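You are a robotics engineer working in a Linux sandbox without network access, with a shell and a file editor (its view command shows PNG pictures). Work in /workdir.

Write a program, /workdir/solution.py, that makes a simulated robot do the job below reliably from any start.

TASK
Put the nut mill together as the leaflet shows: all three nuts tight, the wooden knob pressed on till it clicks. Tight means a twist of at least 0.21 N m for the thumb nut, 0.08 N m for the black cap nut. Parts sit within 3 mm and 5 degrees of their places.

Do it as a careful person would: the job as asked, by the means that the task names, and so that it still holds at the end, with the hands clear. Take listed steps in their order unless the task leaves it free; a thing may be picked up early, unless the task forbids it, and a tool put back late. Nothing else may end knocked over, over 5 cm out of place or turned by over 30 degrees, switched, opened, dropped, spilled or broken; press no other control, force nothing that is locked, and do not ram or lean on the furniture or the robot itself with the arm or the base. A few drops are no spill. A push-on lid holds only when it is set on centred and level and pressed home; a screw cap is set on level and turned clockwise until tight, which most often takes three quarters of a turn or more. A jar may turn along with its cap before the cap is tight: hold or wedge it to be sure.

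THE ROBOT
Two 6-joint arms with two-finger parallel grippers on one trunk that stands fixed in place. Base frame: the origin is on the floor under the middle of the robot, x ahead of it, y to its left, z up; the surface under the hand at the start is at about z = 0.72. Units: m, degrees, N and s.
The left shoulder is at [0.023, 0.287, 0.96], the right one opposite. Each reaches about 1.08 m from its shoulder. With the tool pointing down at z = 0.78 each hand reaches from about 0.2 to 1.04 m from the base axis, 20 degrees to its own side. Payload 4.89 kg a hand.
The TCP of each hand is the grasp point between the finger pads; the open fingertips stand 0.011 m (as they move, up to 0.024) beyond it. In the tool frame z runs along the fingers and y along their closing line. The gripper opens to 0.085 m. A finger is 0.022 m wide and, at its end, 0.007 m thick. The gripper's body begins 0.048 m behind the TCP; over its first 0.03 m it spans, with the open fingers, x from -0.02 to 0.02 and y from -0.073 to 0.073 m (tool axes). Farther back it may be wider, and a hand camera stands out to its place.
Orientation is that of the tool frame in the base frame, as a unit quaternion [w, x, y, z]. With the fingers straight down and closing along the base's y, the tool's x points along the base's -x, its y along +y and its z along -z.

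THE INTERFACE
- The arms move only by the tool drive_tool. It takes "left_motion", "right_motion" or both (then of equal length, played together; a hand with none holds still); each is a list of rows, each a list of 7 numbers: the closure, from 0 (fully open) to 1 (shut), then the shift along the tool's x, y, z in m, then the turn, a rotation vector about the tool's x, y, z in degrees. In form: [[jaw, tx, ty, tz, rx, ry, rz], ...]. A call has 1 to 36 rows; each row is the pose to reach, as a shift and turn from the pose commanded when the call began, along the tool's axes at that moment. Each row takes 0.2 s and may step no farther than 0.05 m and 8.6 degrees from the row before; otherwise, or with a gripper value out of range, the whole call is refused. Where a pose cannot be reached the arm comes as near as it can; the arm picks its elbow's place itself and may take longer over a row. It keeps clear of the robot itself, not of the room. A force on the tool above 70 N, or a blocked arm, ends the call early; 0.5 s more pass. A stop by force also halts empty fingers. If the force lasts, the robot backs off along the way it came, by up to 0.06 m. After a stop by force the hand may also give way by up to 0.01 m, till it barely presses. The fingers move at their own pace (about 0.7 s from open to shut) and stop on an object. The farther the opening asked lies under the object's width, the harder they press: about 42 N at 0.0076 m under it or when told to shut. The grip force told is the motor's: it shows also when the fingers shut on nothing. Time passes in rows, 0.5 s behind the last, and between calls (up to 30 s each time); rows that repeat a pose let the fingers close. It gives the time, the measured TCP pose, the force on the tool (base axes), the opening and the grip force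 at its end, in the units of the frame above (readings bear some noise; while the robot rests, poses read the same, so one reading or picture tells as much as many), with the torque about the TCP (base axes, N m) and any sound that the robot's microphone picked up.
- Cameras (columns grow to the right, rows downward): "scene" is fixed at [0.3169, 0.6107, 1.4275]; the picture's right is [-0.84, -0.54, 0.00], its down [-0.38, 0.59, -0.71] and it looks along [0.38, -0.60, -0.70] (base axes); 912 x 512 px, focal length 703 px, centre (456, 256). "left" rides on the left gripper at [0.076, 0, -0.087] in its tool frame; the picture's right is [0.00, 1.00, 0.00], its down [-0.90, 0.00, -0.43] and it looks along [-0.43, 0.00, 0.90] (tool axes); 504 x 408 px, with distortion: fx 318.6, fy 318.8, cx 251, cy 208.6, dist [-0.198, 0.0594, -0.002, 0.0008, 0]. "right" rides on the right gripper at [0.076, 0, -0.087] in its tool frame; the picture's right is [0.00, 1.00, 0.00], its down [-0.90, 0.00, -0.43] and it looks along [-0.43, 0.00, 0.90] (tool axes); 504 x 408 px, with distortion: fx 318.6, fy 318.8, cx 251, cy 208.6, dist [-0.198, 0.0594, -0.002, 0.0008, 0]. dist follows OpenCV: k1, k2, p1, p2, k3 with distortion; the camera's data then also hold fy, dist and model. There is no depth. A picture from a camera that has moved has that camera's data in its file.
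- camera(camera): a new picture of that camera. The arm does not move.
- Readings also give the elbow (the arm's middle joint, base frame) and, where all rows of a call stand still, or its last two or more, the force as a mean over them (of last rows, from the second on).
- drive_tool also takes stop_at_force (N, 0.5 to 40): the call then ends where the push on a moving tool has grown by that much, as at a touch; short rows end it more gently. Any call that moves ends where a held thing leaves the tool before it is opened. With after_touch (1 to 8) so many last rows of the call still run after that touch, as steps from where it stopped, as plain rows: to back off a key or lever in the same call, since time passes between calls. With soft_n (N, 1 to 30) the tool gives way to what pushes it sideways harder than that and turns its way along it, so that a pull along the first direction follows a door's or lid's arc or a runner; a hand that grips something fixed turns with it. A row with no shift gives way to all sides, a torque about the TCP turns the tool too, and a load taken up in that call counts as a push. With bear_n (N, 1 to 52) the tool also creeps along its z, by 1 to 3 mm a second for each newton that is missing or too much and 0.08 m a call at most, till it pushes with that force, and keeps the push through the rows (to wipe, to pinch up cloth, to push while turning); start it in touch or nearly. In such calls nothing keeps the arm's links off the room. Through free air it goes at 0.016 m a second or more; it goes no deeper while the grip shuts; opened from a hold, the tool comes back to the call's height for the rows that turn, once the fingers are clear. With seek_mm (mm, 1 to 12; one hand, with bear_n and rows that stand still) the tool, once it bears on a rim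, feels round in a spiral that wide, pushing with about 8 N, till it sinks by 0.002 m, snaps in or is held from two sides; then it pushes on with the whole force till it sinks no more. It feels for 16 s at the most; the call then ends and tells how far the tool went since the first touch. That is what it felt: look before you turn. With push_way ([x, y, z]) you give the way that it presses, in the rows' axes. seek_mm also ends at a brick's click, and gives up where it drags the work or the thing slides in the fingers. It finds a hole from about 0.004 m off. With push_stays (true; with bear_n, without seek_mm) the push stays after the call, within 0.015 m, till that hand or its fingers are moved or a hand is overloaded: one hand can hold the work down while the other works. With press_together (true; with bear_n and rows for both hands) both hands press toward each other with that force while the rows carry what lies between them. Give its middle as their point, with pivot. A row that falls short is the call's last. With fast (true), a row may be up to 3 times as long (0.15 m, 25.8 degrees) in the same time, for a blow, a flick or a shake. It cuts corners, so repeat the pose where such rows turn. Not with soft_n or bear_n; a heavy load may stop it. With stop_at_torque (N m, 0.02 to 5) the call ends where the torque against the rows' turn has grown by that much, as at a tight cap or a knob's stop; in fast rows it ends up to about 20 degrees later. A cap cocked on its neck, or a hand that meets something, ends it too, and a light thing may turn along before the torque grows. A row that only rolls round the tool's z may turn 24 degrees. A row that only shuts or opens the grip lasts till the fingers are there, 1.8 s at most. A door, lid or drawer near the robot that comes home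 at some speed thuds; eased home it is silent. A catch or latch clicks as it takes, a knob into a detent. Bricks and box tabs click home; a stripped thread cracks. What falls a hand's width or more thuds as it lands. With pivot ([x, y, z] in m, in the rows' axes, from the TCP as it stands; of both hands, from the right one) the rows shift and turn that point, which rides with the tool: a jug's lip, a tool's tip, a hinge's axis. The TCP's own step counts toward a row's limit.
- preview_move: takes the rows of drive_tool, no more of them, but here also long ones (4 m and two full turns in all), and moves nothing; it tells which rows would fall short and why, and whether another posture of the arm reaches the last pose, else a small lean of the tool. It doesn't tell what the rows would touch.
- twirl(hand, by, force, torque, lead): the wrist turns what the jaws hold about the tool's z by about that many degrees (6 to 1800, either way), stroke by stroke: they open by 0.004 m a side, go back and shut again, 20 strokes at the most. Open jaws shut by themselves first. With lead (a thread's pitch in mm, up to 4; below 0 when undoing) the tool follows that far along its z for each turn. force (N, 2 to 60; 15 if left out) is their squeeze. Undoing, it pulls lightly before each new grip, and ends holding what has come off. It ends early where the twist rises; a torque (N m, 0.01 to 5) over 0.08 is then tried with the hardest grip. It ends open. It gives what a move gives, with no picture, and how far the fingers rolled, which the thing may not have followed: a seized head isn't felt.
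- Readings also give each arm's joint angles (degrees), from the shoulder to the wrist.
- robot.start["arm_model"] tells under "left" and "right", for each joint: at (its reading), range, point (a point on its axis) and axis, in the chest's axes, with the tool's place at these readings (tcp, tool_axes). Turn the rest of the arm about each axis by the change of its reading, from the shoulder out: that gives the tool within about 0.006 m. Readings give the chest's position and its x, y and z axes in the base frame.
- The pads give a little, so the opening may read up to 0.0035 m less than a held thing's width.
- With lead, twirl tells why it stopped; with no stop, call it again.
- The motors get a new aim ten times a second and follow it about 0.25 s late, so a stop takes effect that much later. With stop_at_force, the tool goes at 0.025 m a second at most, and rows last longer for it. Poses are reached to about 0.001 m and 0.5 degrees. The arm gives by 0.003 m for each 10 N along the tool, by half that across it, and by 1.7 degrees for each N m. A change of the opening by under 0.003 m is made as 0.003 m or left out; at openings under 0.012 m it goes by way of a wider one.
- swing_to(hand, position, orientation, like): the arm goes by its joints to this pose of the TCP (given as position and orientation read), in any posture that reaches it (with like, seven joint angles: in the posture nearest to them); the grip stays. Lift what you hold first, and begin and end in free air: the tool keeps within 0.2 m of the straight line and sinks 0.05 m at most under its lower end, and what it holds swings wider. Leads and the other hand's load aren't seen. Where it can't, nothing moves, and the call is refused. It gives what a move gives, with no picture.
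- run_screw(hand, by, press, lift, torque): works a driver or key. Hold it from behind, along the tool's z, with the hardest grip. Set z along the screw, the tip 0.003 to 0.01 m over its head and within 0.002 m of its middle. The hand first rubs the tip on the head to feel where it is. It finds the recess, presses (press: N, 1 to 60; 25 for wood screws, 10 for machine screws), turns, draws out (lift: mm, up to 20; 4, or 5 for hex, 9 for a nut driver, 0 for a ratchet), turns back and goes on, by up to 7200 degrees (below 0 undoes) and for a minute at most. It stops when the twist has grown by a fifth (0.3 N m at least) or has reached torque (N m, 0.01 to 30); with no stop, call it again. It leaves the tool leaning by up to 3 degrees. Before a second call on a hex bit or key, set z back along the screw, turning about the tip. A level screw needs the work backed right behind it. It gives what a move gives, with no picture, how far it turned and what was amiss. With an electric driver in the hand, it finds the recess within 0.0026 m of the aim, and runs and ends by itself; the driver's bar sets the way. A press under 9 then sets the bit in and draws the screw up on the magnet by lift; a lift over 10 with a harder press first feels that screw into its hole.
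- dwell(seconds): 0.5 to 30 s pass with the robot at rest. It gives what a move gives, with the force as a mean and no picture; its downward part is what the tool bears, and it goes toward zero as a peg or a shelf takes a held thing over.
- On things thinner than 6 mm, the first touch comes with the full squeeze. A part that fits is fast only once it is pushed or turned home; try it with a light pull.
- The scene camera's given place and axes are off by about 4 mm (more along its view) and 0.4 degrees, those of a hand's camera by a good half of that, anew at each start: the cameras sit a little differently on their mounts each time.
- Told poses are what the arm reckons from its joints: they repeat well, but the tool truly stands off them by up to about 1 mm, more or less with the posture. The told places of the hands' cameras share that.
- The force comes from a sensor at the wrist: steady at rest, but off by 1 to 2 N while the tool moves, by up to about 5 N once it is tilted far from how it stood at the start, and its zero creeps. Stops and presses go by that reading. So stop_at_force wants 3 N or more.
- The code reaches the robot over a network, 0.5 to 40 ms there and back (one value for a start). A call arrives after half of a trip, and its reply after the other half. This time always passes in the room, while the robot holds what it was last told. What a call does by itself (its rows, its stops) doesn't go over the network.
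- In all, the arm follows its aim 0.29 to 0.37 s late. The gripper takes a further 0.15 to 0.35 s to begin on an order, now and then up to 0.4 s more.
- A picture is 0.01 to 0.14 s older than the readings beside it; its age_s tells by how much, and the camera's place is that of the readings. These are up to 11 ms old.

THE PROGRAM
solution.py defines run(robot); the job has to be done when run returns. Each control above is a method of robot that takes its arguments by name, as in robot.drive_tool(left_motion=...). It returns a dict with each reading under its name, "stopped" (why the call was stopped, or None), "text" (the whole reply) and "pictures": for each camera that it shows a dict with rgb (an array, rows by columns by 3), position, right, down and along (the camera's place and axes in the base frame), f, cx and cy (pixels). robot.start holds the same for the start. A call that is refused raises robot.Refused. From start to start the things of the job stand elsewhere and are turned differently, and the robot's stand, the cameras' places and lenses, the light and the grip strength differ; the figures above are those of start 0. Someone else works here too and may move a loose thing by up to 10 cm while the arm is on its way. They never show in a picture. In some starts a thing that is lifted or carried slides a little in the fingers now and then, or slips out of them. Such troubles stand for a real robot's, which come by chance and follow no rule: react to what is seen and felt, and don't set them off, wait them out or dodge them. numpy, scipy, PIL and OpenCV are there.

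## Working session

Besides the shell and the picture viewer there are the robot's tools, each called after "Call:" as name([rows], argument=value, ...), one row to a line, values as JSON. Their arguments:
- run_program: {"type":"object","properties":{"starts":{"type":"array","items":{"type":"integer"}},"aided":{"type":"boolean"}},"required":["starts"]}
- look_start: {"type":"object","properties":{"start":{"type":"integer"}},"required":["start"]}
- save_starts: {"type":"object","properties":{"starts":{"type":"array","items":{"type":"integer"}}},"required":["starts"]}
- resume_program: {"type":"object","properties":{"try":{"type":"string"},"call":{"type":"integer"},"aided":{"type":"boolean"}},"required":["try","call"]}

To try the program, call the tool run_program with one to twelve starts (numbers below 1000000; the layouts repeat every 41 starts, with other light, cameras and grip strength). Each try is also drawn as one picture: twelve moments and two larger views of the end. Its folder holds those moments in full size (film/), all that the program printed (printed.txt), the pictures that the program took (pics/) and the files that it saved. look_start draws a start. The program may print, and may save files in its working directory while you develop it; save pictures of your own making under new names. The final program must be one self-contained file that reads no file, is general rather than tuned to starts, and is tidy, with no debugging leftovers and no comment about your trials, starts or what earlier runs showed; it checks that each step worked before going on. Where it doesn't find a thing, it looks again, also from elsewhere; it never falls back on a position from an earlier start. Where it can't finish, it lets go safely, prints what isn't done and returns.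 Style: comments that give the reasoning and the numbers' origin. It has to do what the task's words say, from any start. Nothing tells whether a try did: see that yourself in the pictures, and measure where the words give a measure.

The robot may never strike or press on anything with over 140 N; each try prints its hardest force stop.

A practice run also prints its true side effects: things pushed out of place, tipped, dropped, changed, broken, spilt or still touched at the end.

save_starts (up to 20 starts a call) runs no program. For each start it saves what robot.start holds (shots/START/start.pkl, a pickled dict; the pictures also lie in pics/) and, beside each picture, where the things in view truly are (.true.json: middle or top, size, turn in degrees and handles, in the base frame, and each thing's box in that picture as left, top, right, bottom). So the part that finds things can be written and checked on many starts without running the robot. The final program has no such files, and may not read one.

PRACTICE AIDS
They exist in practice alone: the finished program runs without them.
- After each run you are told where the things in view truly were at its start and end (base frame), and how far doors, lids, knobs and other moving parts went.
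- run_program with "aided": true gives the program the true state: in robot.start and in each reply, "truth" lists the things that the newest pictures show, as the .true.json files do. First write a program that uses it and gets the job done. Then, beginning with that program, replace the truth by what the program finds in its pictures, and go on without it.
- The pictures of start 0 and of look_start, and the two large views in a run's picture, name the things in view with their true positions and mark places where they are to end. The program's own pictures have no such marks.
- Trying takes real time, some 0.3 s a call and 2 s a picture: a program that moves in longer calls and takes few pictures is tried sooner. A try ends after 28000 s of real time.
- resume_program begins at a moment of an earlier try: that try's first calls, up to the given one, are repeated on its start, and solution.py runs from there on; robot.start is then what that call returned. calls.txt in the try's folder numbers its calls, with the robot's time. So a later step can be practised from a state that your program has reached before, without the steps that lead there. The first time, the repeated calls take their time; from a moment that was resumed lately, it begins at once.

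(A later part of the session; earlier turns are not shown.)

Call:
run_program(starts=[305,273,280,285,268,252,284,286,253,257,267,277], aided=true)

```text
start 305: the program ran to its end; ended at 1372 s after 621 calls; force stops 0; side effects: none; picture: runs/026_start305/film.png
truly, at the start (base frame, m): mill body middle [0.836, -0.069, 0.805], turned 11.0 degrees; catch drawer middle [0.889, 0.125, 0.751], turned 63.0 degrees; grinding ring middle [0.746, 0.275, 0.74], turned -68.0 degrees; red hopper middle [0.882, 0.287, 0.754], turned 62.0 degrees; grinding shaft middle [0.688, 0.194, 0.735], turned -33.0 degrees; black bridge middle [0.903, -0.381, 0.74], turned -84.0 degrees; white bush middle [0.759, -0.346, 0.737], turned -146.0 degrees; blue collar middle [0.743, -0.507, 0.731], turned 17.0 degrees; mill crank middle [0.84, -0.444, 0.748], turned 104.0 degrees; thumb nut middle [0.804, -0.219, 0.735], turned 100.0 degrees; thumb nut middle [0.857, -0.201, 0.735], turned -149.0 degrees; black cap nut middle [0.693, -0.254, 0.73], turned 112.0 degrees; wooden knob middle [0.755, -0.445, 0.741], turned 84.0 degrees; mill parts board middle [0.827, -0.344, 0.728], turned -84.0 degrees; hopper board middle [0.815, 0.209, 0.731], turned -94.0 degrees
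truly, at the end (base frame, m): mill body middle [0.836, -0.069, 0.805], turned 11.0 degrees; catch drawer middle [0.84, -0.091, 0.755], turned 11.0 degrees; grinding ring middle [0.836, -0.069, 0.812], turned 12.0 degrees; red hopper middle [0.835, -0.069, 0.838], turned 62.0 degrees; grinding shaft middle [0.836, -0.07, 0.851], turned -81.0 degrees; black bridge middle [0.836, -0.069, 0.87], turned -169.0 degrees; white bush middle [0.837, -0.069, 0.875], turned -140.0 degrees; mill crank middle [0.877, -0.061, 0.908], turned 12.0 degrees; thumb nut middle [0.774, -0.081, 0.881], turned 105.0 degrees; thumb nut middle [0.898, -0.058, 0.881], turned -148.0 degrees; black cap nut middle [0.837, -0.07, 0.919], turned 21.0 degrees; wooden knob middle [0.921, -0.051, 0.923], turned -68.0 degrees
truly, parts that move: kitchen scale tare button slides from 0 (shut) to 2 (open) mm: -0 at the start, -0 to -0 on the way, -0 at the end
The nut mill is put together.
t 1372

start 273: the program ran to its end; ended at 1262 s after 584 calls; force stops 0; side effects: none; picture: runs/026_start273/film.png
truly, at the start (base frame, m): mill body middle [0.725, -0.183, 0.805], turned -90.0 degrees; catch drawer middle [0.773, -0.001, 0.751], turned 3.0 degrees; grinding ring middle [0.63, 0.242, 0.74], turned 79.0 degrees; red hopper middle [0.762, 0.235, 0.754], turned -15.0 degrees; grinding shaft middle [0.638, 0.177, 0.735], turned 79.0 degrees; black bridge middle [0.797, -0.505, 0.74], turned -89.0 degrees; white bush middle [0.737, -0.318, 0.737], turned -1.0 degrees; blue collar middle [0.612, -0.452, 0.731], turned -149.0 degrees; mill crank middle [0.726, -0.562, 0.748], turned -94.0 degrees; thumb nut middle [0.674, -0.378, 0.735], turned 114.0 degrees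; thumb nut middle [0.734, -0.413, 0.735], turned -33.0 degrees; black cap nut middle [0.609, -0.355, 0.736], turned -82.0 degrees; wooden knob middle [0.638, -0.588, 0.742], turned 31.0 degrees; mill parts board middle [0.724, -0.461, 0.728], turned -89.0 degrees; hopper board middle [0.707, 0.097, 0.731], turned -96.0 degrees; small zip bag middle [0.882, -0.368, 0.722]
truly, at the end (base frame, m): mill body middle [0.725, -0.183, 0.805], turned -90.0 degrees; catch drawer middle [0.703, -0.183, 0.755], turned -90.0 degrees; grinding ring middle [0.725, -0.183, 0.812], turned 90.0 degrees; red hopper middle [0.725, -0.182, 0.838], turned -21.0 degrees; grinding shaft middle [0.725, -0.183, 0.851], turned 92.0 degrees; black bridge middle [0.725, -0.183, 0.87], turned -90.0 degrees; white bush middle [0.725, -0.183, 0.875], turned 53.0 degrees; mill crank middle [0.726, -0.224, 0.908], turned -89.0 degrees; thumb nut middle [0.725, -0.12, 0.881], turned 127.0 degrees; thumb nut middle [0.725, -0.246, 0.881], turned -52.0 degrees; black cap nut middle [0.726, -0.183, 0.919], turned -85.0 degrees; wooden knob middle [0.728, -0.269, 0.923], turned 80.0 degrees; mill parts board middle [0.724, -0.461, 0.728], turned -89.0 degrees
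truly, parts that move: kitchen scale tare button slides from 0 (shut) to 2 (open) mm: -0 at the start, -0 to -0 on the way, -0 at the end
grinding ring: the left hand didn't get through: stopped in row 30 (left hand): the held thing left the tool; the commanded pose is now the measured one
first thumb nut: the right hand didn't get through: stopped in row 9 (right hand): the held thing left the tool; the commanded pose is now the measured one
The nut mill is put together.
t 1262

start 280: the program ran to its end; ended at 1105 s after 532 calls; force stops 0; side effects: none; picture: runs/026_start280/film.png
truly, at the start (base frame, m): mill body middle [0.662, -0.049, 0.805], turned -92.0 degrees; catch drawer middle [0.628, 0.141, 0.751], turned 175.0 degrees; grinding ring middle [0.542, 0.352, 0.737], turned -139.0 degrees; red hopper middle [0.669, 0.293, 0.754], turned 82.0 degrees; grinding shaft middle [0.762, 0.089, 0.736], turned -28.0 degrees; black bridge middle [0.719, -0.397, 0.74], turned -87.0 degrees; white bush middle [0.661, -0.295, 0.737], turned 144.0 degrees; blue collar middle [0.547, -0.483, 0.734], turned 52.0 degrees; mill crank middle [0.633, -0.481, 0.745], turned 86.0 degrees; thumb nut middle [0.589, -0.212, 0.735], turned 75.0 degrees; thumb nut middle [0.598, -0.267, 0.735], turned 99.0 degrees; black cap nut middle [0.566, -0.384, 0.738], turned -57.0 degrees; wooden knob middle [0.7, -0.216, 0.742], turned -112.0 degrees; hopper board middle [0.653, 0.226, 0.731], turned -92.0 degrees; mill parts board middle [0.645, -0.355, 0.728], turned -87.0 degrees; flour scoop middle [0.85, -0.53, 0.736], turned -86.0 degrees
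truly, at the end (base frame, m): mill body middle [0.662, -0.049, 0.805], turned -92.0 degrees; catch drawer middle [0.641, -0.048, 0.755], turned -92.0 degrees; grinding ring middle [0.662, -0.049, 0.812], turned -93.0 degrees; red hopper middle [0.662, -0.05, 0.838], turned 61.0 degrees; grinding shaft middle [0.663, -0.05, 0.851], turned -95.0 degrees; black bridge middle [0.663, -0.049, 0.87], turned -93.0 degrees; white bush middle [0.663, -0.049, 0.875], turned 179.0 degrees; mill crank middle [0.661, -0.091, 0.908], turned -93.0 degrees; thumb nut middle [0.66, -0.112, 0.881], turned 68.0 degrees; thumb nut middle [0.665, 0.014, 0.881], turned 81.0 degrees; black cap nut middle [0.663, -0.05, 0.919], turned 120.0 degrees; wooden knob middle [0.659, -0.136, 0.923], turned 109.0 degrees; mill parts board middle [0.645, -0.355, 0.728], turned -87.0 degrees; hopper board middle [0.653, 0.226, 0.731], turned -92.0 degrees
truly, parts that move: kitchen scale tare button slides from 0 (shut) to 2 (open) mm: -0 at the start, -0 to -0 on the way, -0 at the end
The nut mill is put together.
t 1105

start 285: the program ran to its end; ended at 1103 s after 534 calls; force stops 0; side effects: none; picture: runs/026_start285/film.png
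truly, at the start (base frame, m): mill body middle [0.734, -0.076, 0.805], turned -165.0 degrees; catch drawer middle [0.638, 0.104, 0.751], turned -82.0 degrees; grinding ring middle [0.608, 0.348, 0.737], turned 73.0 degrees; red hopper middle [0.766, 0.32, 0.754], turned 57.0 degrees; grinding shaft middle [0.791, 0.211, 0.737], turned 117.0 degrees; black bridge middle [0.777, -0.403, 0.74], turned -90.0 degrees; white bush middle [0.613, -0.404, 0.737], turned 0.0 degrees; blue collar middle [0.686, -0.305, 0.734], turned 71.0 degrees; mill crank middle [0.617, -0.505, 0.742], turned -125.0 degrees; thumb nut middle [0.697, -0.502, 0.735], turned -40.0 degrees; thumb nut middle [0.603, -0.246, 0.735], turned -25.0 degrees; black cap nut middle [0.635, -0.348, 0.738], turned -139.0 degrees; wooden knob middle [0.837, -0.266, 0.733], turned -15.0 degrees; hopper board middle [0.705, 0.192, 0.731], turned -90.0 degrees; mill parts board middle [0.705, -0.358, 0.728], turned -90.0 degrees
truly, at the end (base frame, m): mill body middle [0.734, -0.076, 0.805], turned -165.0 degrees; catch drawer middle [0.728, -0.055, 0.755], turned -165.0 degrees; grinding ring middle [0.734, -0.076, 0.812], turned 15.0 degrees; red hopper middle [0.733, -0.075, 0.838], turned 65.0 degrees; grinding shaft middle [0.734, -0.076, 0.851], turned -168.0 degrees; black bridge middle [0.734, -0.076, 0.87], turned 15.0 degrees; white bush middle [0.734, -0.076, 0.875], turned 9.0 degrees; blue collar middle [0.734, -0.076, 0.89], turned 81.0 degrees; mill crank middle [0.694, -0.087, 0.908], turned -165.0 degrees; thumb nut middle [0.673, -0.093, 0.881], turned -52.0 degrees; thumb nut middle [0.794, -0.059, 0.881], turned -44.0 degrees; black cap nut middle [0.733, -0.076, 0.919], turned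 -140.0 degrees; wooden knob middle [0.65, -0.098, 0.923], turned 112.0 degrees; mill parts board middle [0.705, -0.358, 0.728], turned -90.0 degrees
truly, parts that move: kitchen scale tare button slides from 0 (shut) to 2 (open) mm: -0 at the start, -0 to -0 on the way, -0 at the end; right box latch turns from 0 (shut) to 80 (open) degrees: 0 at the start, 0 to 0 on the way, 0 at the end
The nut mill is put together.
t 1103

start 268: the program ran to its end; ended at 1571 s after 703 calls; force stops 0; side effects: none; picture: runs/026_start268/film.png
truly, at the start (base frame, m): mill body middle [0.882, -0.076, 0.805], turned -2.0 degrees; catch drawer middle [0.837, 0.1, 0.751], turned -94.0 degrees; grinding ring middle [0.783, 0.29, 0.74], turned -4.0 degrees; red hopper middle [0.924, 0.338, 0.753], turned 151.0 degrees; grinding shaft middle [0.973, 0.165, 0.731], turned 109.0 degrees; black bridge middle [0.931, -0.445, 0.74], turned -100.0 degrees; white bush middle [0.726, -0.392, 0.729], turned -28.0 degrees; blue collar middle [0.802, -0.46, 0.734], turned -172.0 degrees; mill crank middle [0.866, -0.429, 0.749], turned -100.0 degrees; thumb nut middle [0.771, -0.242, 0.727], turned -136.0 degrees; thumb nut middle [0.769, -0.511, 0.735], turned 136.0 degrees; black cap nut middle [0.82, -0.382, 0.738], turned 79.0 degrees; wooden knob middle [0.938, -0.291, 0.742], turned -96.0 degrees; hopper board middle [0.844, 0.185, 0.731], turned -94.0 degrees
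truly, at the end (base frame, m): mill body middle [0.882, -0.076, 0.805], turned -2.0 degrees; catch drawer middle [0.881, -0.098, 0.755], turned -2.0 degrees; grinding ring middle [0.882, -0.075, 0.812], turned -1.0 degrees; red hopper middle [0.882, -0.076, 0.838], turned 107.0 degrees; grinding shaft middle [0.882, -0.076, 0.851], turned 175.0 degrees; black bridge middle [0.882, -0.076, 0.87], turned -2.0 degrees; white bush middle [0.882, -0.076, 0.875], turned 94.0 degrees; blue collar middle [0.882, -0.076, 0.89], turned -177.0 degrees; mill crank middle [0.923, -0.078, 0.908], turned -2.0 degrees; thumb nut middle [0.819, -0.074, 0.881], turned -140.0 degrees; thumb nut middle [0.945, -0.078, 0.881], turned 55.0 degrees; black cap nut middle [0.882, -0.076, 0.919], turned 164.0 degrees; wooden knob middle [0.968, -0.08, 0.923], turned 171.0 degrees
truly, parts that move: kitchen scale tare button slides from 0 (shut) to 2 (open) mm: -0 at the start, -0 to -0 on the way, -0 at the end
The nut mill is put together.
t 1571

start 252: the program ran to its end; ended at 1217 s after 563 calls; force stops 0; side effects: none; picture: runs/026_start252/film.png
truly, at the start (base frame, m): mill body middle [0.787, -0.139, 0.805], turned 10.0 degrees; catch drawer middle [0.869, 0.083, 0.751], turned 180.0 degrees; grinding ring middle [0.727, 0.245, 0.74], turned -99.0 degrees; red hopper middle [0.853, 0.259, 0.754], turned -52.0 degrees; grinding shaft middle [0.698, 0.073, 0.735], turned 70.0 degrees; black bridge middle [0.842, -0.469, 0.74], turned -80.0 degrees; white bush middle [0.809, -0.566, 0.737], turned -124.0 degrees; blue collar middle [0.743, -0.304, 0.734], turned 37.0 degrees; mill crank middle [0.697, -0.514, 0.741], turned -105.0 degrees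; thumb nut middle [0.788, -0.464, 0.735], turned -133.0 degrees; thumb nut middle [0.662, -0.437, 0.735], turned 5.0 degrees; black cap nut middle [0.81, -0.352, 0.738], turned -103.0 degrees; wooden knob middle [0.709, -0.4, 0.742], turned 139.0 degrees; mill parts board middle [0.763, -0.437, 0.728], turned -80.0 degrees; hopper board middle [0.78, 0.143, 0.731], turned -85.0 degrees
truly, at the end (base frame, m): mill body middle [0.787, -0.139, 0.805], turned 10.0 degrees; catch drawer middle [0.791, -0.161, 0.755], turned 10.0 degrees; grinding ring middle [0.787, -0.139, 0.812], turned -169.0 degrees; red hopper middle [0.787, -0.138, 0.838], turned 71.0 degrees; grinding shaft middle [0.787, -0.139, 0.851], turned 98.0 degrees; black bridge middle [0.787, -0.139, 0.87], turned 10.0 degrees; white bush middle [0.787, -0.139, 0.875], turned -87.0 degrees; blue collar middle [0.786, -0.139, 0.89], turned -12.0 degrees; mill crank middle [0.827, -0.131, 0.908], turned 11.0 degrees; thumb nut middle [0.849, -0.128, 0.881], turned -147.0 degrees; thumb nut middle [0.725, -0.15, 0.881], turned -11.0 degrees; black cap nut middle [0.787, -0.139, 0.919], turned -6.0 degrees; wooden knob middle [0.872, -0.122, 0.923], turned 137.0 degrees; mill parts board middle [0.763, -0.437, 0.728], turned -80.0 degrees
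truly, parts that move: kitchen scale tare button slides from 0 (shut) to 2 (open) mm: -0 at the start, -0 to -0 on the way, -0 at the end
The nut mill is put together.
t 1217

start 284: the program ran to its end; ended at 1095 s after 527 calls; force stops 0; side effects: none; picture: runs/026_start284/film.png
truly, at the start (base frame, m): mill body middle [0.825, -0.136, 0.805], turned 3.0 degrees; catch drawer middle [0.793, 0.04, 0.751], turned 82.0 degrees; grinding ring middle [0.707, 0.251, 0.738], turned -76.0 degrees; red hopper middle [0.872, 0.275, 0.753], turned -43.0 degrees; grinding shaft middle [0.734, 0.165, 0.739], turned -27.0 degrees; black bridge middle [0.887, -0.44, 0.74], turned -84.0 degrees; white bush middle [0.715, -0.374, 0.737], turned 30.0 degrees; blue collar middle [0.744, -0.552, 0.734], turned 101.0 degrees; mill crank middle [0.82, -0.443, 0.749], turned -84.0 degrees; thumb nut middle [0.69, -0.452, 0.727], turned 24.0 degrees; thumb nut middle [0.828, -0.348, 0.735], turned -49.0 degrees; black cap nut middle [0.748, -0.444, 0.738], turned -84.0 degrees; wooden knob middle [0.824, -0.536, 0.742], turned 125.0 degrees; mill parts board middle [0.811, -0.403, 0.728], turned -84.0 degrees; hopper board middle [0.814, 0.113, 0.731], turned -87.0 degrees
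truly, at the end (base frame, m): mill body middle [0.825, -0.136, 0.805], turned 3.0 degrees; catch drawer middle [0.826, -0.159, 0.755], turned 3.0 degrees; grinding ring middle [0.825, -0.136, 0.812], turned 4.0 degrees; red hopper middle [0.825, -0.136, 0.838], turned -105.0 degrees; grinding shaft middle [0.825, -0.137, 0.851], turned 90.0 degrees; black bridge middle [0.825, -0.136, 0.87], turned -177.0 degrees; white bush middle [0.825, -0.137, 0.875], turned 75.0 degrees; blue collar middle [0.825, -0.137, 0.89], turned 122.0 degrees; mill crank middle [0.867, -0.134, 0.908], turned 3.0 degrees; thumb nut middle [0.762, -0.14, 0.881], turned 50.0 degrees; thumb nut middle [0.888, -0.133, 0.881], turned -73.0 degrees; black cap nut middle [0.826, -0.137, 0.919], turned 7.0 degrees; wooden knob middle [0.912, -0.132, 0.923], turned 175.0 degrees
truly, parts that move: kitchen scale tare button slides from 0 (shut) to 2 (open) mm: -0 at the start, -0 to -0 on the way, -0 at the end
The nut mill is put together.
t 1095

start 286: the program ran to its end; ended at 1275 s after 615 calls; force stops 0; side effects: none; picture: runs/026_start286/film.png
truly, at the start (base frame, m): mill body middle [0.773, -0.028, 0.805], turned -175.0 degrees; catch drawer middle [0.879, 0.237, 0.751], turned -166.0 degrees; grinding ring middle [0.71, 0.374, 0.74], turned 23.0 degrees; red hopper middle [0.843, 0.395, 0.754], turned 80.0 degrees; grinding shaft middle [0.764, 0.281, 0.739], turned 17.0 degrees; black bridge middle [0.886, -0.344, 0.74], turned -93.0 degrees; white bush middle [0.883, -0.162, 0.737], turned 135.0 degrees; blue collar middle [0.78, -0.395, 0.734], turned 116.0 degrees; mill crank middle [0.702, -0.207, 0.733], turned -90.0 degrees; thumb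 nut middle [0.772, -0.161, 0.735], turned 5.0 degrees; thumb nut middle [0.776, -0.262, 0.735], turned 78.0 degrees; black cap nut middle [0.719, -0.447, 0.736], turned 157.0 degrees; wooden knob middle [0.843, -0.346, 0.742], turned -5.0 degrees; mill parts board middle [0.816, -0.295, 0.728], turned -93.0 degrees; hopper board middle [0.8, 0.274, 0.731], turned -94.0 degrees
truly, at the end (base frame, m): mill body middle [0.781, -0.036, 0.805], turned -170.0 degrees; catch drawer middle [0.777, -0.014, 0.755], turned -170.0 degrees; grinding ring middle [0.781, -0.036, 0.812], turned 10.0 degrees; red hopper middle [0.78, -0.037, 0.838], turned 71.0 degrees; grinding shaft middle [0.781, -0.036, 0.851], turned -173.0 degrees; black bridge middle [0.781, -0.036, 0.87], turned -170.0 degrees; white bush middle [0.78, -0.036, 0.875], turned 158.0 degrees; blue collar middle [0.781, -0.035, 0.89], turned 67.0 degrees; mill crank middle [0.74, -0.043, 0.908], turned -170.0 degrees; thumb nut middle [0.719, -0.047, 0.881], turned 3.0 degrees; thumb nut middle [0.843, -0.025, 0.881], turned 64.0 degrees; black cap nut middle [0.78, -0.036, 0.919], turned 155.0 degrees; wooden knob middle [0.696, -0.051, 0.923], turned 5.0 degrees
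truly, parts that move: kitchen scale tare button slides from 0 (shut) to 2 (open) mm: -0 at the start, -0 to -0 on the way, -0 at the end
second thumb nut: the mill body isn't where it was
bush: the right hand didn't get through: stopped in row 7 (right hand): the held thing left the tool; the commanded pose is now the measured one
The nut mill is put together.
t 1275

start 253: the program ran to its end; ended at 1208 s after 577 calls; force stops 0; side effects: none; picture: runs/026_start253/film.png
truly, at the start (base frame, m): mill body middle [0.749, -0.098, 0.805], turned -5.0 degrees; catch drawer middle [0.755, 0.107, 0.751], turned -90.0 degrees; grinding ring middle [0.639, 0.278, 0.738], turned 164.0 degrees; red hopper middle [0.851, 0.343, 0.751], turned -32.0 degrees; grinding shaft middle [0.912, 0.107, 0.731], turned 169.0 degrees; black bridge middle [0.827, -0.403, 0.74], turned -90.0 degrees; white bush middle [0.647, -0.526, 0.733], turned 157.0 degrees; blue collar middle [0.844, -0.513, 0.732], turned -27.0 degrees; mill crank middle [0.748, -0.513, 0.741], turned -111.0 degrees; thumb nut middle [0.731, -0.26, 0.735], turned 33.0 degrees; thumb nut middle [0.666, -0.3, 0.735], turned -148.0 degrees; black cap nut middle [0.66, -0.426, 0.738], turned -101.0 degrees; wooden knob middle [0.698, -0.356, 0.742], turned -26.0 degrees; mill parts board middle [0.755, -0.358, 0.728], turned -90.0 degrees; hopper board middle [0.755, 0.192, 0.731], turned -90.0 degrees
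truly, at the end (base frame, m): mill body middle [0.75, -0.098, 0.805], turned -5.0 degrees; catch drawer middle [0.749, -0.12, 0.755], turned -5.0 degrees; grinding ring middle [0.75, -0.097, 0.812], turned 176.0 degrees; red hopper middle [0.75, -0.098, 0.838], turned -33.0 degrees; grinding shaft middle [0.75, -0.097, 0.851], turned -8.0 degrees; black bridge middle [0.75, -0.098, 0.87], turned -5.0 degrees; white bush middle [0.751, -0.097, 0.875], turned -156.0 degrees; blue collar middle [0.75, -0.096, 0.89], turned -15.0 degrees; mill crank middle [0.792, -0.101, 0.908], turned -6.0 degrees; thumb nut middle [0.813, -0.103, 0.881], turned 77.0 degrees; thumb nut middle [0.687, -0.092, 0.881], turned -174.0 degrees; black cap nut middle [0.751, -0.096, 0.919], turned -9.0 degrees; wooden knob middle [0.837, -0.106, 0.923], turned -132.0 degrees; mill parts board middle [0.755, -0.359, 0.728], turned -90.0 degrees
truly, parts that move: kitchen scale tare button slides from 0 (shut) to 2 (open) mm: -0 at the start, -0 to -0 on the way, -0 at the end
The nut mill is put together.
t 1208

start 257: the program ran to its end; ended at 1254 s after 613 calls; force stops 0; side effects: none; picture: runs/026_start257/film.png
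truly, at the start (base frame, m): mill body middle [0.711, 0.013, 0.805], turned 0.0 degrees; catch drawer middle [0.83, 0.223, 0.751], turned -31.0 degrees; grinding ring middle [0.688, 0.435, 0.74], turned 114.0 degrees; red hopper middle [0.803, 0.391, 0.754], turned -87.0 degrees; grinding shaft middle [0.686, 0.167, 0.737], turned 1.0 degrees; black bridge middle [0.827, -0.303, 0.74], turned -90.0 degrees; white bush middle [0.729, -0.216, 0.737], turned 172.0 degrees; blue collar middle [0.774, -0.198, 0.734], turned -133.0 degrees; mill crank middle [0.641, -0.245, 0.74], turned -114.0 degrees; thumb nut middle [0.711, -0.372, 0.735], turned -77.0 degrees; thumb nut middle [0.71, -0.098, 0.729], turned 3.0 degrees; black cap nut middle [0.832, -0.18, 0.738], turned -48.0 degrees; wooden knob middle [0.883, -0.11, 0.733], turned -8.0 degrees; mill parts board middle [0.755, -0.258, 0.728], turned -90.0 degrees; hopper board middle [0.765, 0.298, 0.731], turned -87.0 degrees
truly, at the end (base frame, m): mill body middle [0.711, 0.013, 0.805], turned 0.0 degrees; catch drawer middle [0.712, -0.009, 0.755], turned 0.0 degrees; grinding ring middle [0.711, 0.013, 0.812], turned -180.0 degrees; red hopper middle [0.711, 0.014, 0.838], turned -93.0 degrees; grinding shaft middle [0.711, 0.013, 0.851], turned -89.0 degrees; black bridge middle [0.71, 0.013, 0.87], turned -180.0 degrees; white bush middle [0.711, 0.013, 0.875], turned -170.0 degrees; blue collar middle [0.71, 0.014, 0.89], turned -108.0 degrees; mill crank middle [0.752, 0.014, 0.908], turned 1.0 degrees; thumb nut middle [0.774, 0.014, 0.881], turned -89.0 degrees; thumb nut middle [0.648, 0.013, 0.881], turned -11.0 degrees; black cap nut middle [0.711, 0.013, 0.919], turned 44.0 degrees; wooden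 knob middle [0.797, 0.015, 0.923], turned 87.0 degrees
truly, parts that move: kitchen scale tare button slides from 0 (shut) to 2 (open) mm: -0 at the start, -0 to -0 on the way, -0 at the end
drawer: the left hand has no clear way
hopper: the jaws missed the hopper
The nut mill is put together.
t 1254

start 267: the program ran to its end; ended at 1162 s after 550 calls; force stops 0; side effects: none; picture: runs/026_start267/film.png
truly, at the start (base frame, m): mill body middle [0.782, -0.134, 0.805], turned 5.0 degrees; catch drawer middle [0.824, 0.08, 0.751], turned 54.0 degrees; grinding ring middle [0.683, 0.239, 0.74], turned 2.0 degrees; red hopper middle [0.842, 0.291, 0.751], turned 123.0 degrees; grinding shaft middle [0.678, 0.06, 0.739], turned 162.0 degrees; black bridge middle [0.827, -0.453, 0.74], turned -90.0 degrees; white bush middle [0.709, -0.47, 0.737], turned 31.0 degrees; blue collar middle [0.652, -0.496, 0.734], turned 174.0 degrees; mill crank middle [0.76, -0.449, 0.749], turned -90.0 degrees; thumb nut middle [0.695, -0.263, 0.735], turned 100.0 degrees; thumb nut middle [0.772, -0.565, 0.732], turned 60.0 degrees; black cap nut middle [0.852, -0.248, 0.735], turned -177.0 degrees; wooden knob middle [0.768, -0.322, 0.742], turned -94.0 degrees; mill parts board middle [0.755, -0.408, 0.728], turned -90.0 degrees; hopper board middle [0.754, 0.141, 0.731], turned -88.0 degrees
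truly, at the end (base frame, m): mill body middle [0.782, -0.134, 0.805], turned 5.0 degrees; catch drawer middle [0.784, -0.156, 0.755], turned 5.0 degrees; grinding ring middle [0.782, -0.134, 0.812], turned 5.0 degrees; red hopper middle [0.781, -0.134, 0.838], turned 111.0 degrees; grinding shaft middle [0.782, -0.134, 0.851], turned 93.0 degrees; black bridge middle [0.782, -0.134, 0.87], turned -175.0 degrees; white bush middle [0.782, -0.134, 0.875], turned 32.0 degrees; blue collar middle [0.782, -0.134, 0.89], turned 176.0 degrees; mill crank middle [0.823, -0.13, 0.908], turned 5.0 degrees; thumb nut middle [0.719, -0.14, 0.881], turned 93.0 degrees; thumb nut middle [0.845, -0.128, 0.881], turned 78.0 degrees; black cap nut middle [0.783, -0.133, 0.919], turned -85.0 degrees; wooden knob middle [0.868, -0.126, 0.923], turned -157.0 degrees; mill parts board middle [0.755, -0.408, 0.728], turned -90.0 degrees
truly, parts that move: kitchen scale tare button slides from 0 (shut) to 2 (open) mm: -0 at the start, -0 to -0 on the way, -0 at the end
The nut mill is put together.
t 1162

start 277: the program ran to its end; ended at 1235 s after 571 calls; force stops 0; side effects: none; picture: runs/026_start277/film.png
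truly, at the start (base frame, m): mill body middle [0.755, -0.003, 0.805], turned 14.0 degrees; catch drawer middle [0.749, 0.198, 0.751], turned -91.0 degrees; grinding ring middle [0.643, 0.383, 0.739], turned -178.0 degrees; red hopper middle [0.822, 0.337, 0.754], turned 19.0 degrees; grinding shaft middle [0.635, 0.164, 0.731], turned -169.0 degrees; black bridge middle [0.849, -0.318, 0.74], turned -86.0 degrees; white bush middle [0.766, -0.207, 0.737], turned 102.0 degrees; blue collar middle [0.657, -0.152, 0.732], turned 20.0 degrees; mill crank middle [0.782, -0.317, 0.749], turned -86.0 degrees; thumb nut middle [0.757, -0.152, 0.735], turned 45.0 degrees; thumb nut middle [0.736, -0.33, 0.735], turned -66.0 degrees; black cap nut middle [0.773, -0.438, 0.735], turned -27.0 degrees; wooden knob middle [0.855, -0.186, 0.741], turned 9.0 degrees; mill parts board middle [0.775, -0.277, 0.728], turned -87.0 degrees; hopper board middle [0.751, 0.283, 0.731], turned -91.0 degrees; small zip bag middle [0.932, -0.219, 0.722]
truly, at the end (base frame, m): mill body middle [0.754, -0.003, 0.805], turned 15.0 degrees; catch drawer middle [0.76, -0.024, 0.755], turned 15.0 degrees; grinding ring middle [0.754, -0.002, 0.812], turned -166.0 degrees; red hopper middle [0.756, -0.002, 0.838], turned 11.0 degrees; grinding shaft middle [0.755, -0.003, 0.851], turned 102.0 degrees; black bridge middle [0.755, -0.002, 0.87], turned -166.0 degrees; white bush middle [0.754, -0.002, 0.875], turned 147.0 degrees; blue collar middle [0.754, -0.002, 0.89], turned 30.0 degrees; mill crank middle [0.794, 0.008, 0.908], turned 15.0 degrees; thumb nut middle [0.694, -0.019, 0.881], turned 29.0 degrees; thumb nut middle [0.815, 0.013, 0.881], turned -71.0 degrees; black cap nut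 middle [0.755, -0.003, 0.919], turned 53.0 degrees; wooden knob middle [0.838, 0.019, 0.923], turned 158.0 degrees
truly, parts that move: kitchen scale tare button slides from 0 (shut) to 2 (open) mm: -0 at the start, -0 to -0 on the way, -0 at the end
The nut mill is put together.
t 1235
```

```bash
cd /workdir; pgrep -af mock; ls; awk '/^#### start/{s=$3} /Not done|Traceback|TROUBLE/{print s": "$0}' v/fuzz.log | cut -c1-130 | uniq -c; grep -c '^#### start' v/fuzz.log; wc -l src/*.py
```

```text
__pycache__
build.sh
colours.pkl
dev
devlib.py
e1.py
e2.py
e3.py
e4.py
e5.py
e6.py
e7.py
ed.py
fz
lint.py
m1.log
meas.py
mem.log
memlog.sh
mock.py
mock_old.py
mont.py
par.sh
pics
runs
s55.py
shots
solution.py
src
src_021
src_022
src_023
src_024
src_025
src_026
start0
t1.py
t10.py
t11.py
t12.py
t13.py
t14.py
t15.py
t16.py
t17.py
t2.py
t20.py
t21.py
t3.py
t30.py
t31.py
t32.py
t33.py
t34.py
t35.py
t36.py
t37.py
t38.py
t39.py
t4.py
t40.py
t41.py
t42.py
t43.py
t44.py
t45.py
t46.py
t47.py
t48.py
t49.py
t5.py
t50.py
t51.py
t52.py
t53.py
t54.py
t55.py
t56.py
t57.py
t58.py
t59.py
t6.py
t60.py
t61.py
t62.py
t63.py
t64.py
t65.py
t66.py
t67.py
t68.py
t69.py
t7.py
t70.py
t71.py
t72.py
t73.py
t74.py
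t75.py
t76.py
t77.py
t78.py
t79.py
t8.py
t80.py
t81.py
t82.py
t83.py
t84.py
t85.py
t86.py
t9.py
tl.sh
tr.py
v
vl.py
      2 1100:   TROUBLE the grinding shaft is not to be seen mount/locate
      1 1100: Not done: grinding shaft, bridge, first thumb nut, second thumb nut, bush, collar, crank, cap nut, crank turned for the knob
164
   357 src/10_solids.py
    84 src/20_shapes.py
   262 src/30_vision.py
   268 src/35_search.py
   141 src/40_arms.py
   129 src/50_room.py
   167 src/60_grips.py
   259 src/70_bench.py
   414 src/80_handling.py
   392 src/90_job.py
  2473 total
```

```bash
cd /workdir; cat build.sh; cat tl.sh
```

```text
(28 Dec 19:00) 90_job.py updated; batch 021 = aided 82,85,88,89,92,96,104,111,120,121
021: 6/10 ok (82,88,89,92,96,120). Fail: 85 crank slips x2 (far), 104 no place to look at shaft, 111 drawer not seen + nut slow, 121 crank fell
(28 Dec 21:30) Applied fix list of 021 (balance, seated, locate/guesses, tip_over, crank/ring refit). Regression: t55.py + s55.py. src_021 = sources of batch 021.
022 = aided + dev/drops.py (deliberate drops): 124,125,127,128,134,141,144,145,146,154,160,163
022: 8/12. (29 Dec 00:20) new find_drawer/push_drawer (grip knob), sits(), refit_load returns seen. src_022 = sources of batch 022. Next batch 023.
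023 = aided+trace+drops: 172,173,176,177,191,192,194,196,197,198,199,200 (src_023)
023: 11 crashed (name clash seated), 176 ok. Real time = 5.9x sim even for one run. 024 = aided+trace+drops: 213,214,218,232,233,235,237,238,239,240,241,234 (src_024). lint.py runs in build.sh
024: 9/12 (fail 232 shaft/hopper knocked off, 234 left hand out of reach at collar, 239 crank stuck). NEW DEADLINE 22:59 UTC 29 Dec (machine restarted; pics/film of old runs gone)
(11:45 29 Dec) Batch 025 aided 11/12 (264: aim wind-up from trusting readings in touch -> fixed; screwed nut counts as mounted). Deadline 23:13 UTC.
#!/bin/bash
cd /workdir; cat src/[0-9]*.py "$@" > solution.py; python -m py_compile solution.py; python lint.py
#!/bin/bash
# tl.sh RUN_START from [to]: trace excerpt
f=$(ls -d runs/*_start$1 | tail -1)/trace.txt; [[ $1 == *_* ]] && f=runs/$1/trace.txt
sed -n "/===== $2/,/^ *$2.* cpu /p" $f | sed -e 's/stopped in row \([0-9]*\) ([a-z]* hand): the /r\1 /' -e 's/; th.*//' -e 's/  */ /g' -e 's/\[ /[/g' -e 's/ \]/]/g' -e 's/fit_[a-z_]*\///' -e 's/mount\///' -e 's/take\/pick\/pick/pick/' -e 's/locate\/look_closely\/look_at/closely/' -e 's/changed by as much as was asked//' | grep -v "^ view" | cut -c1-${3:-170}
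```

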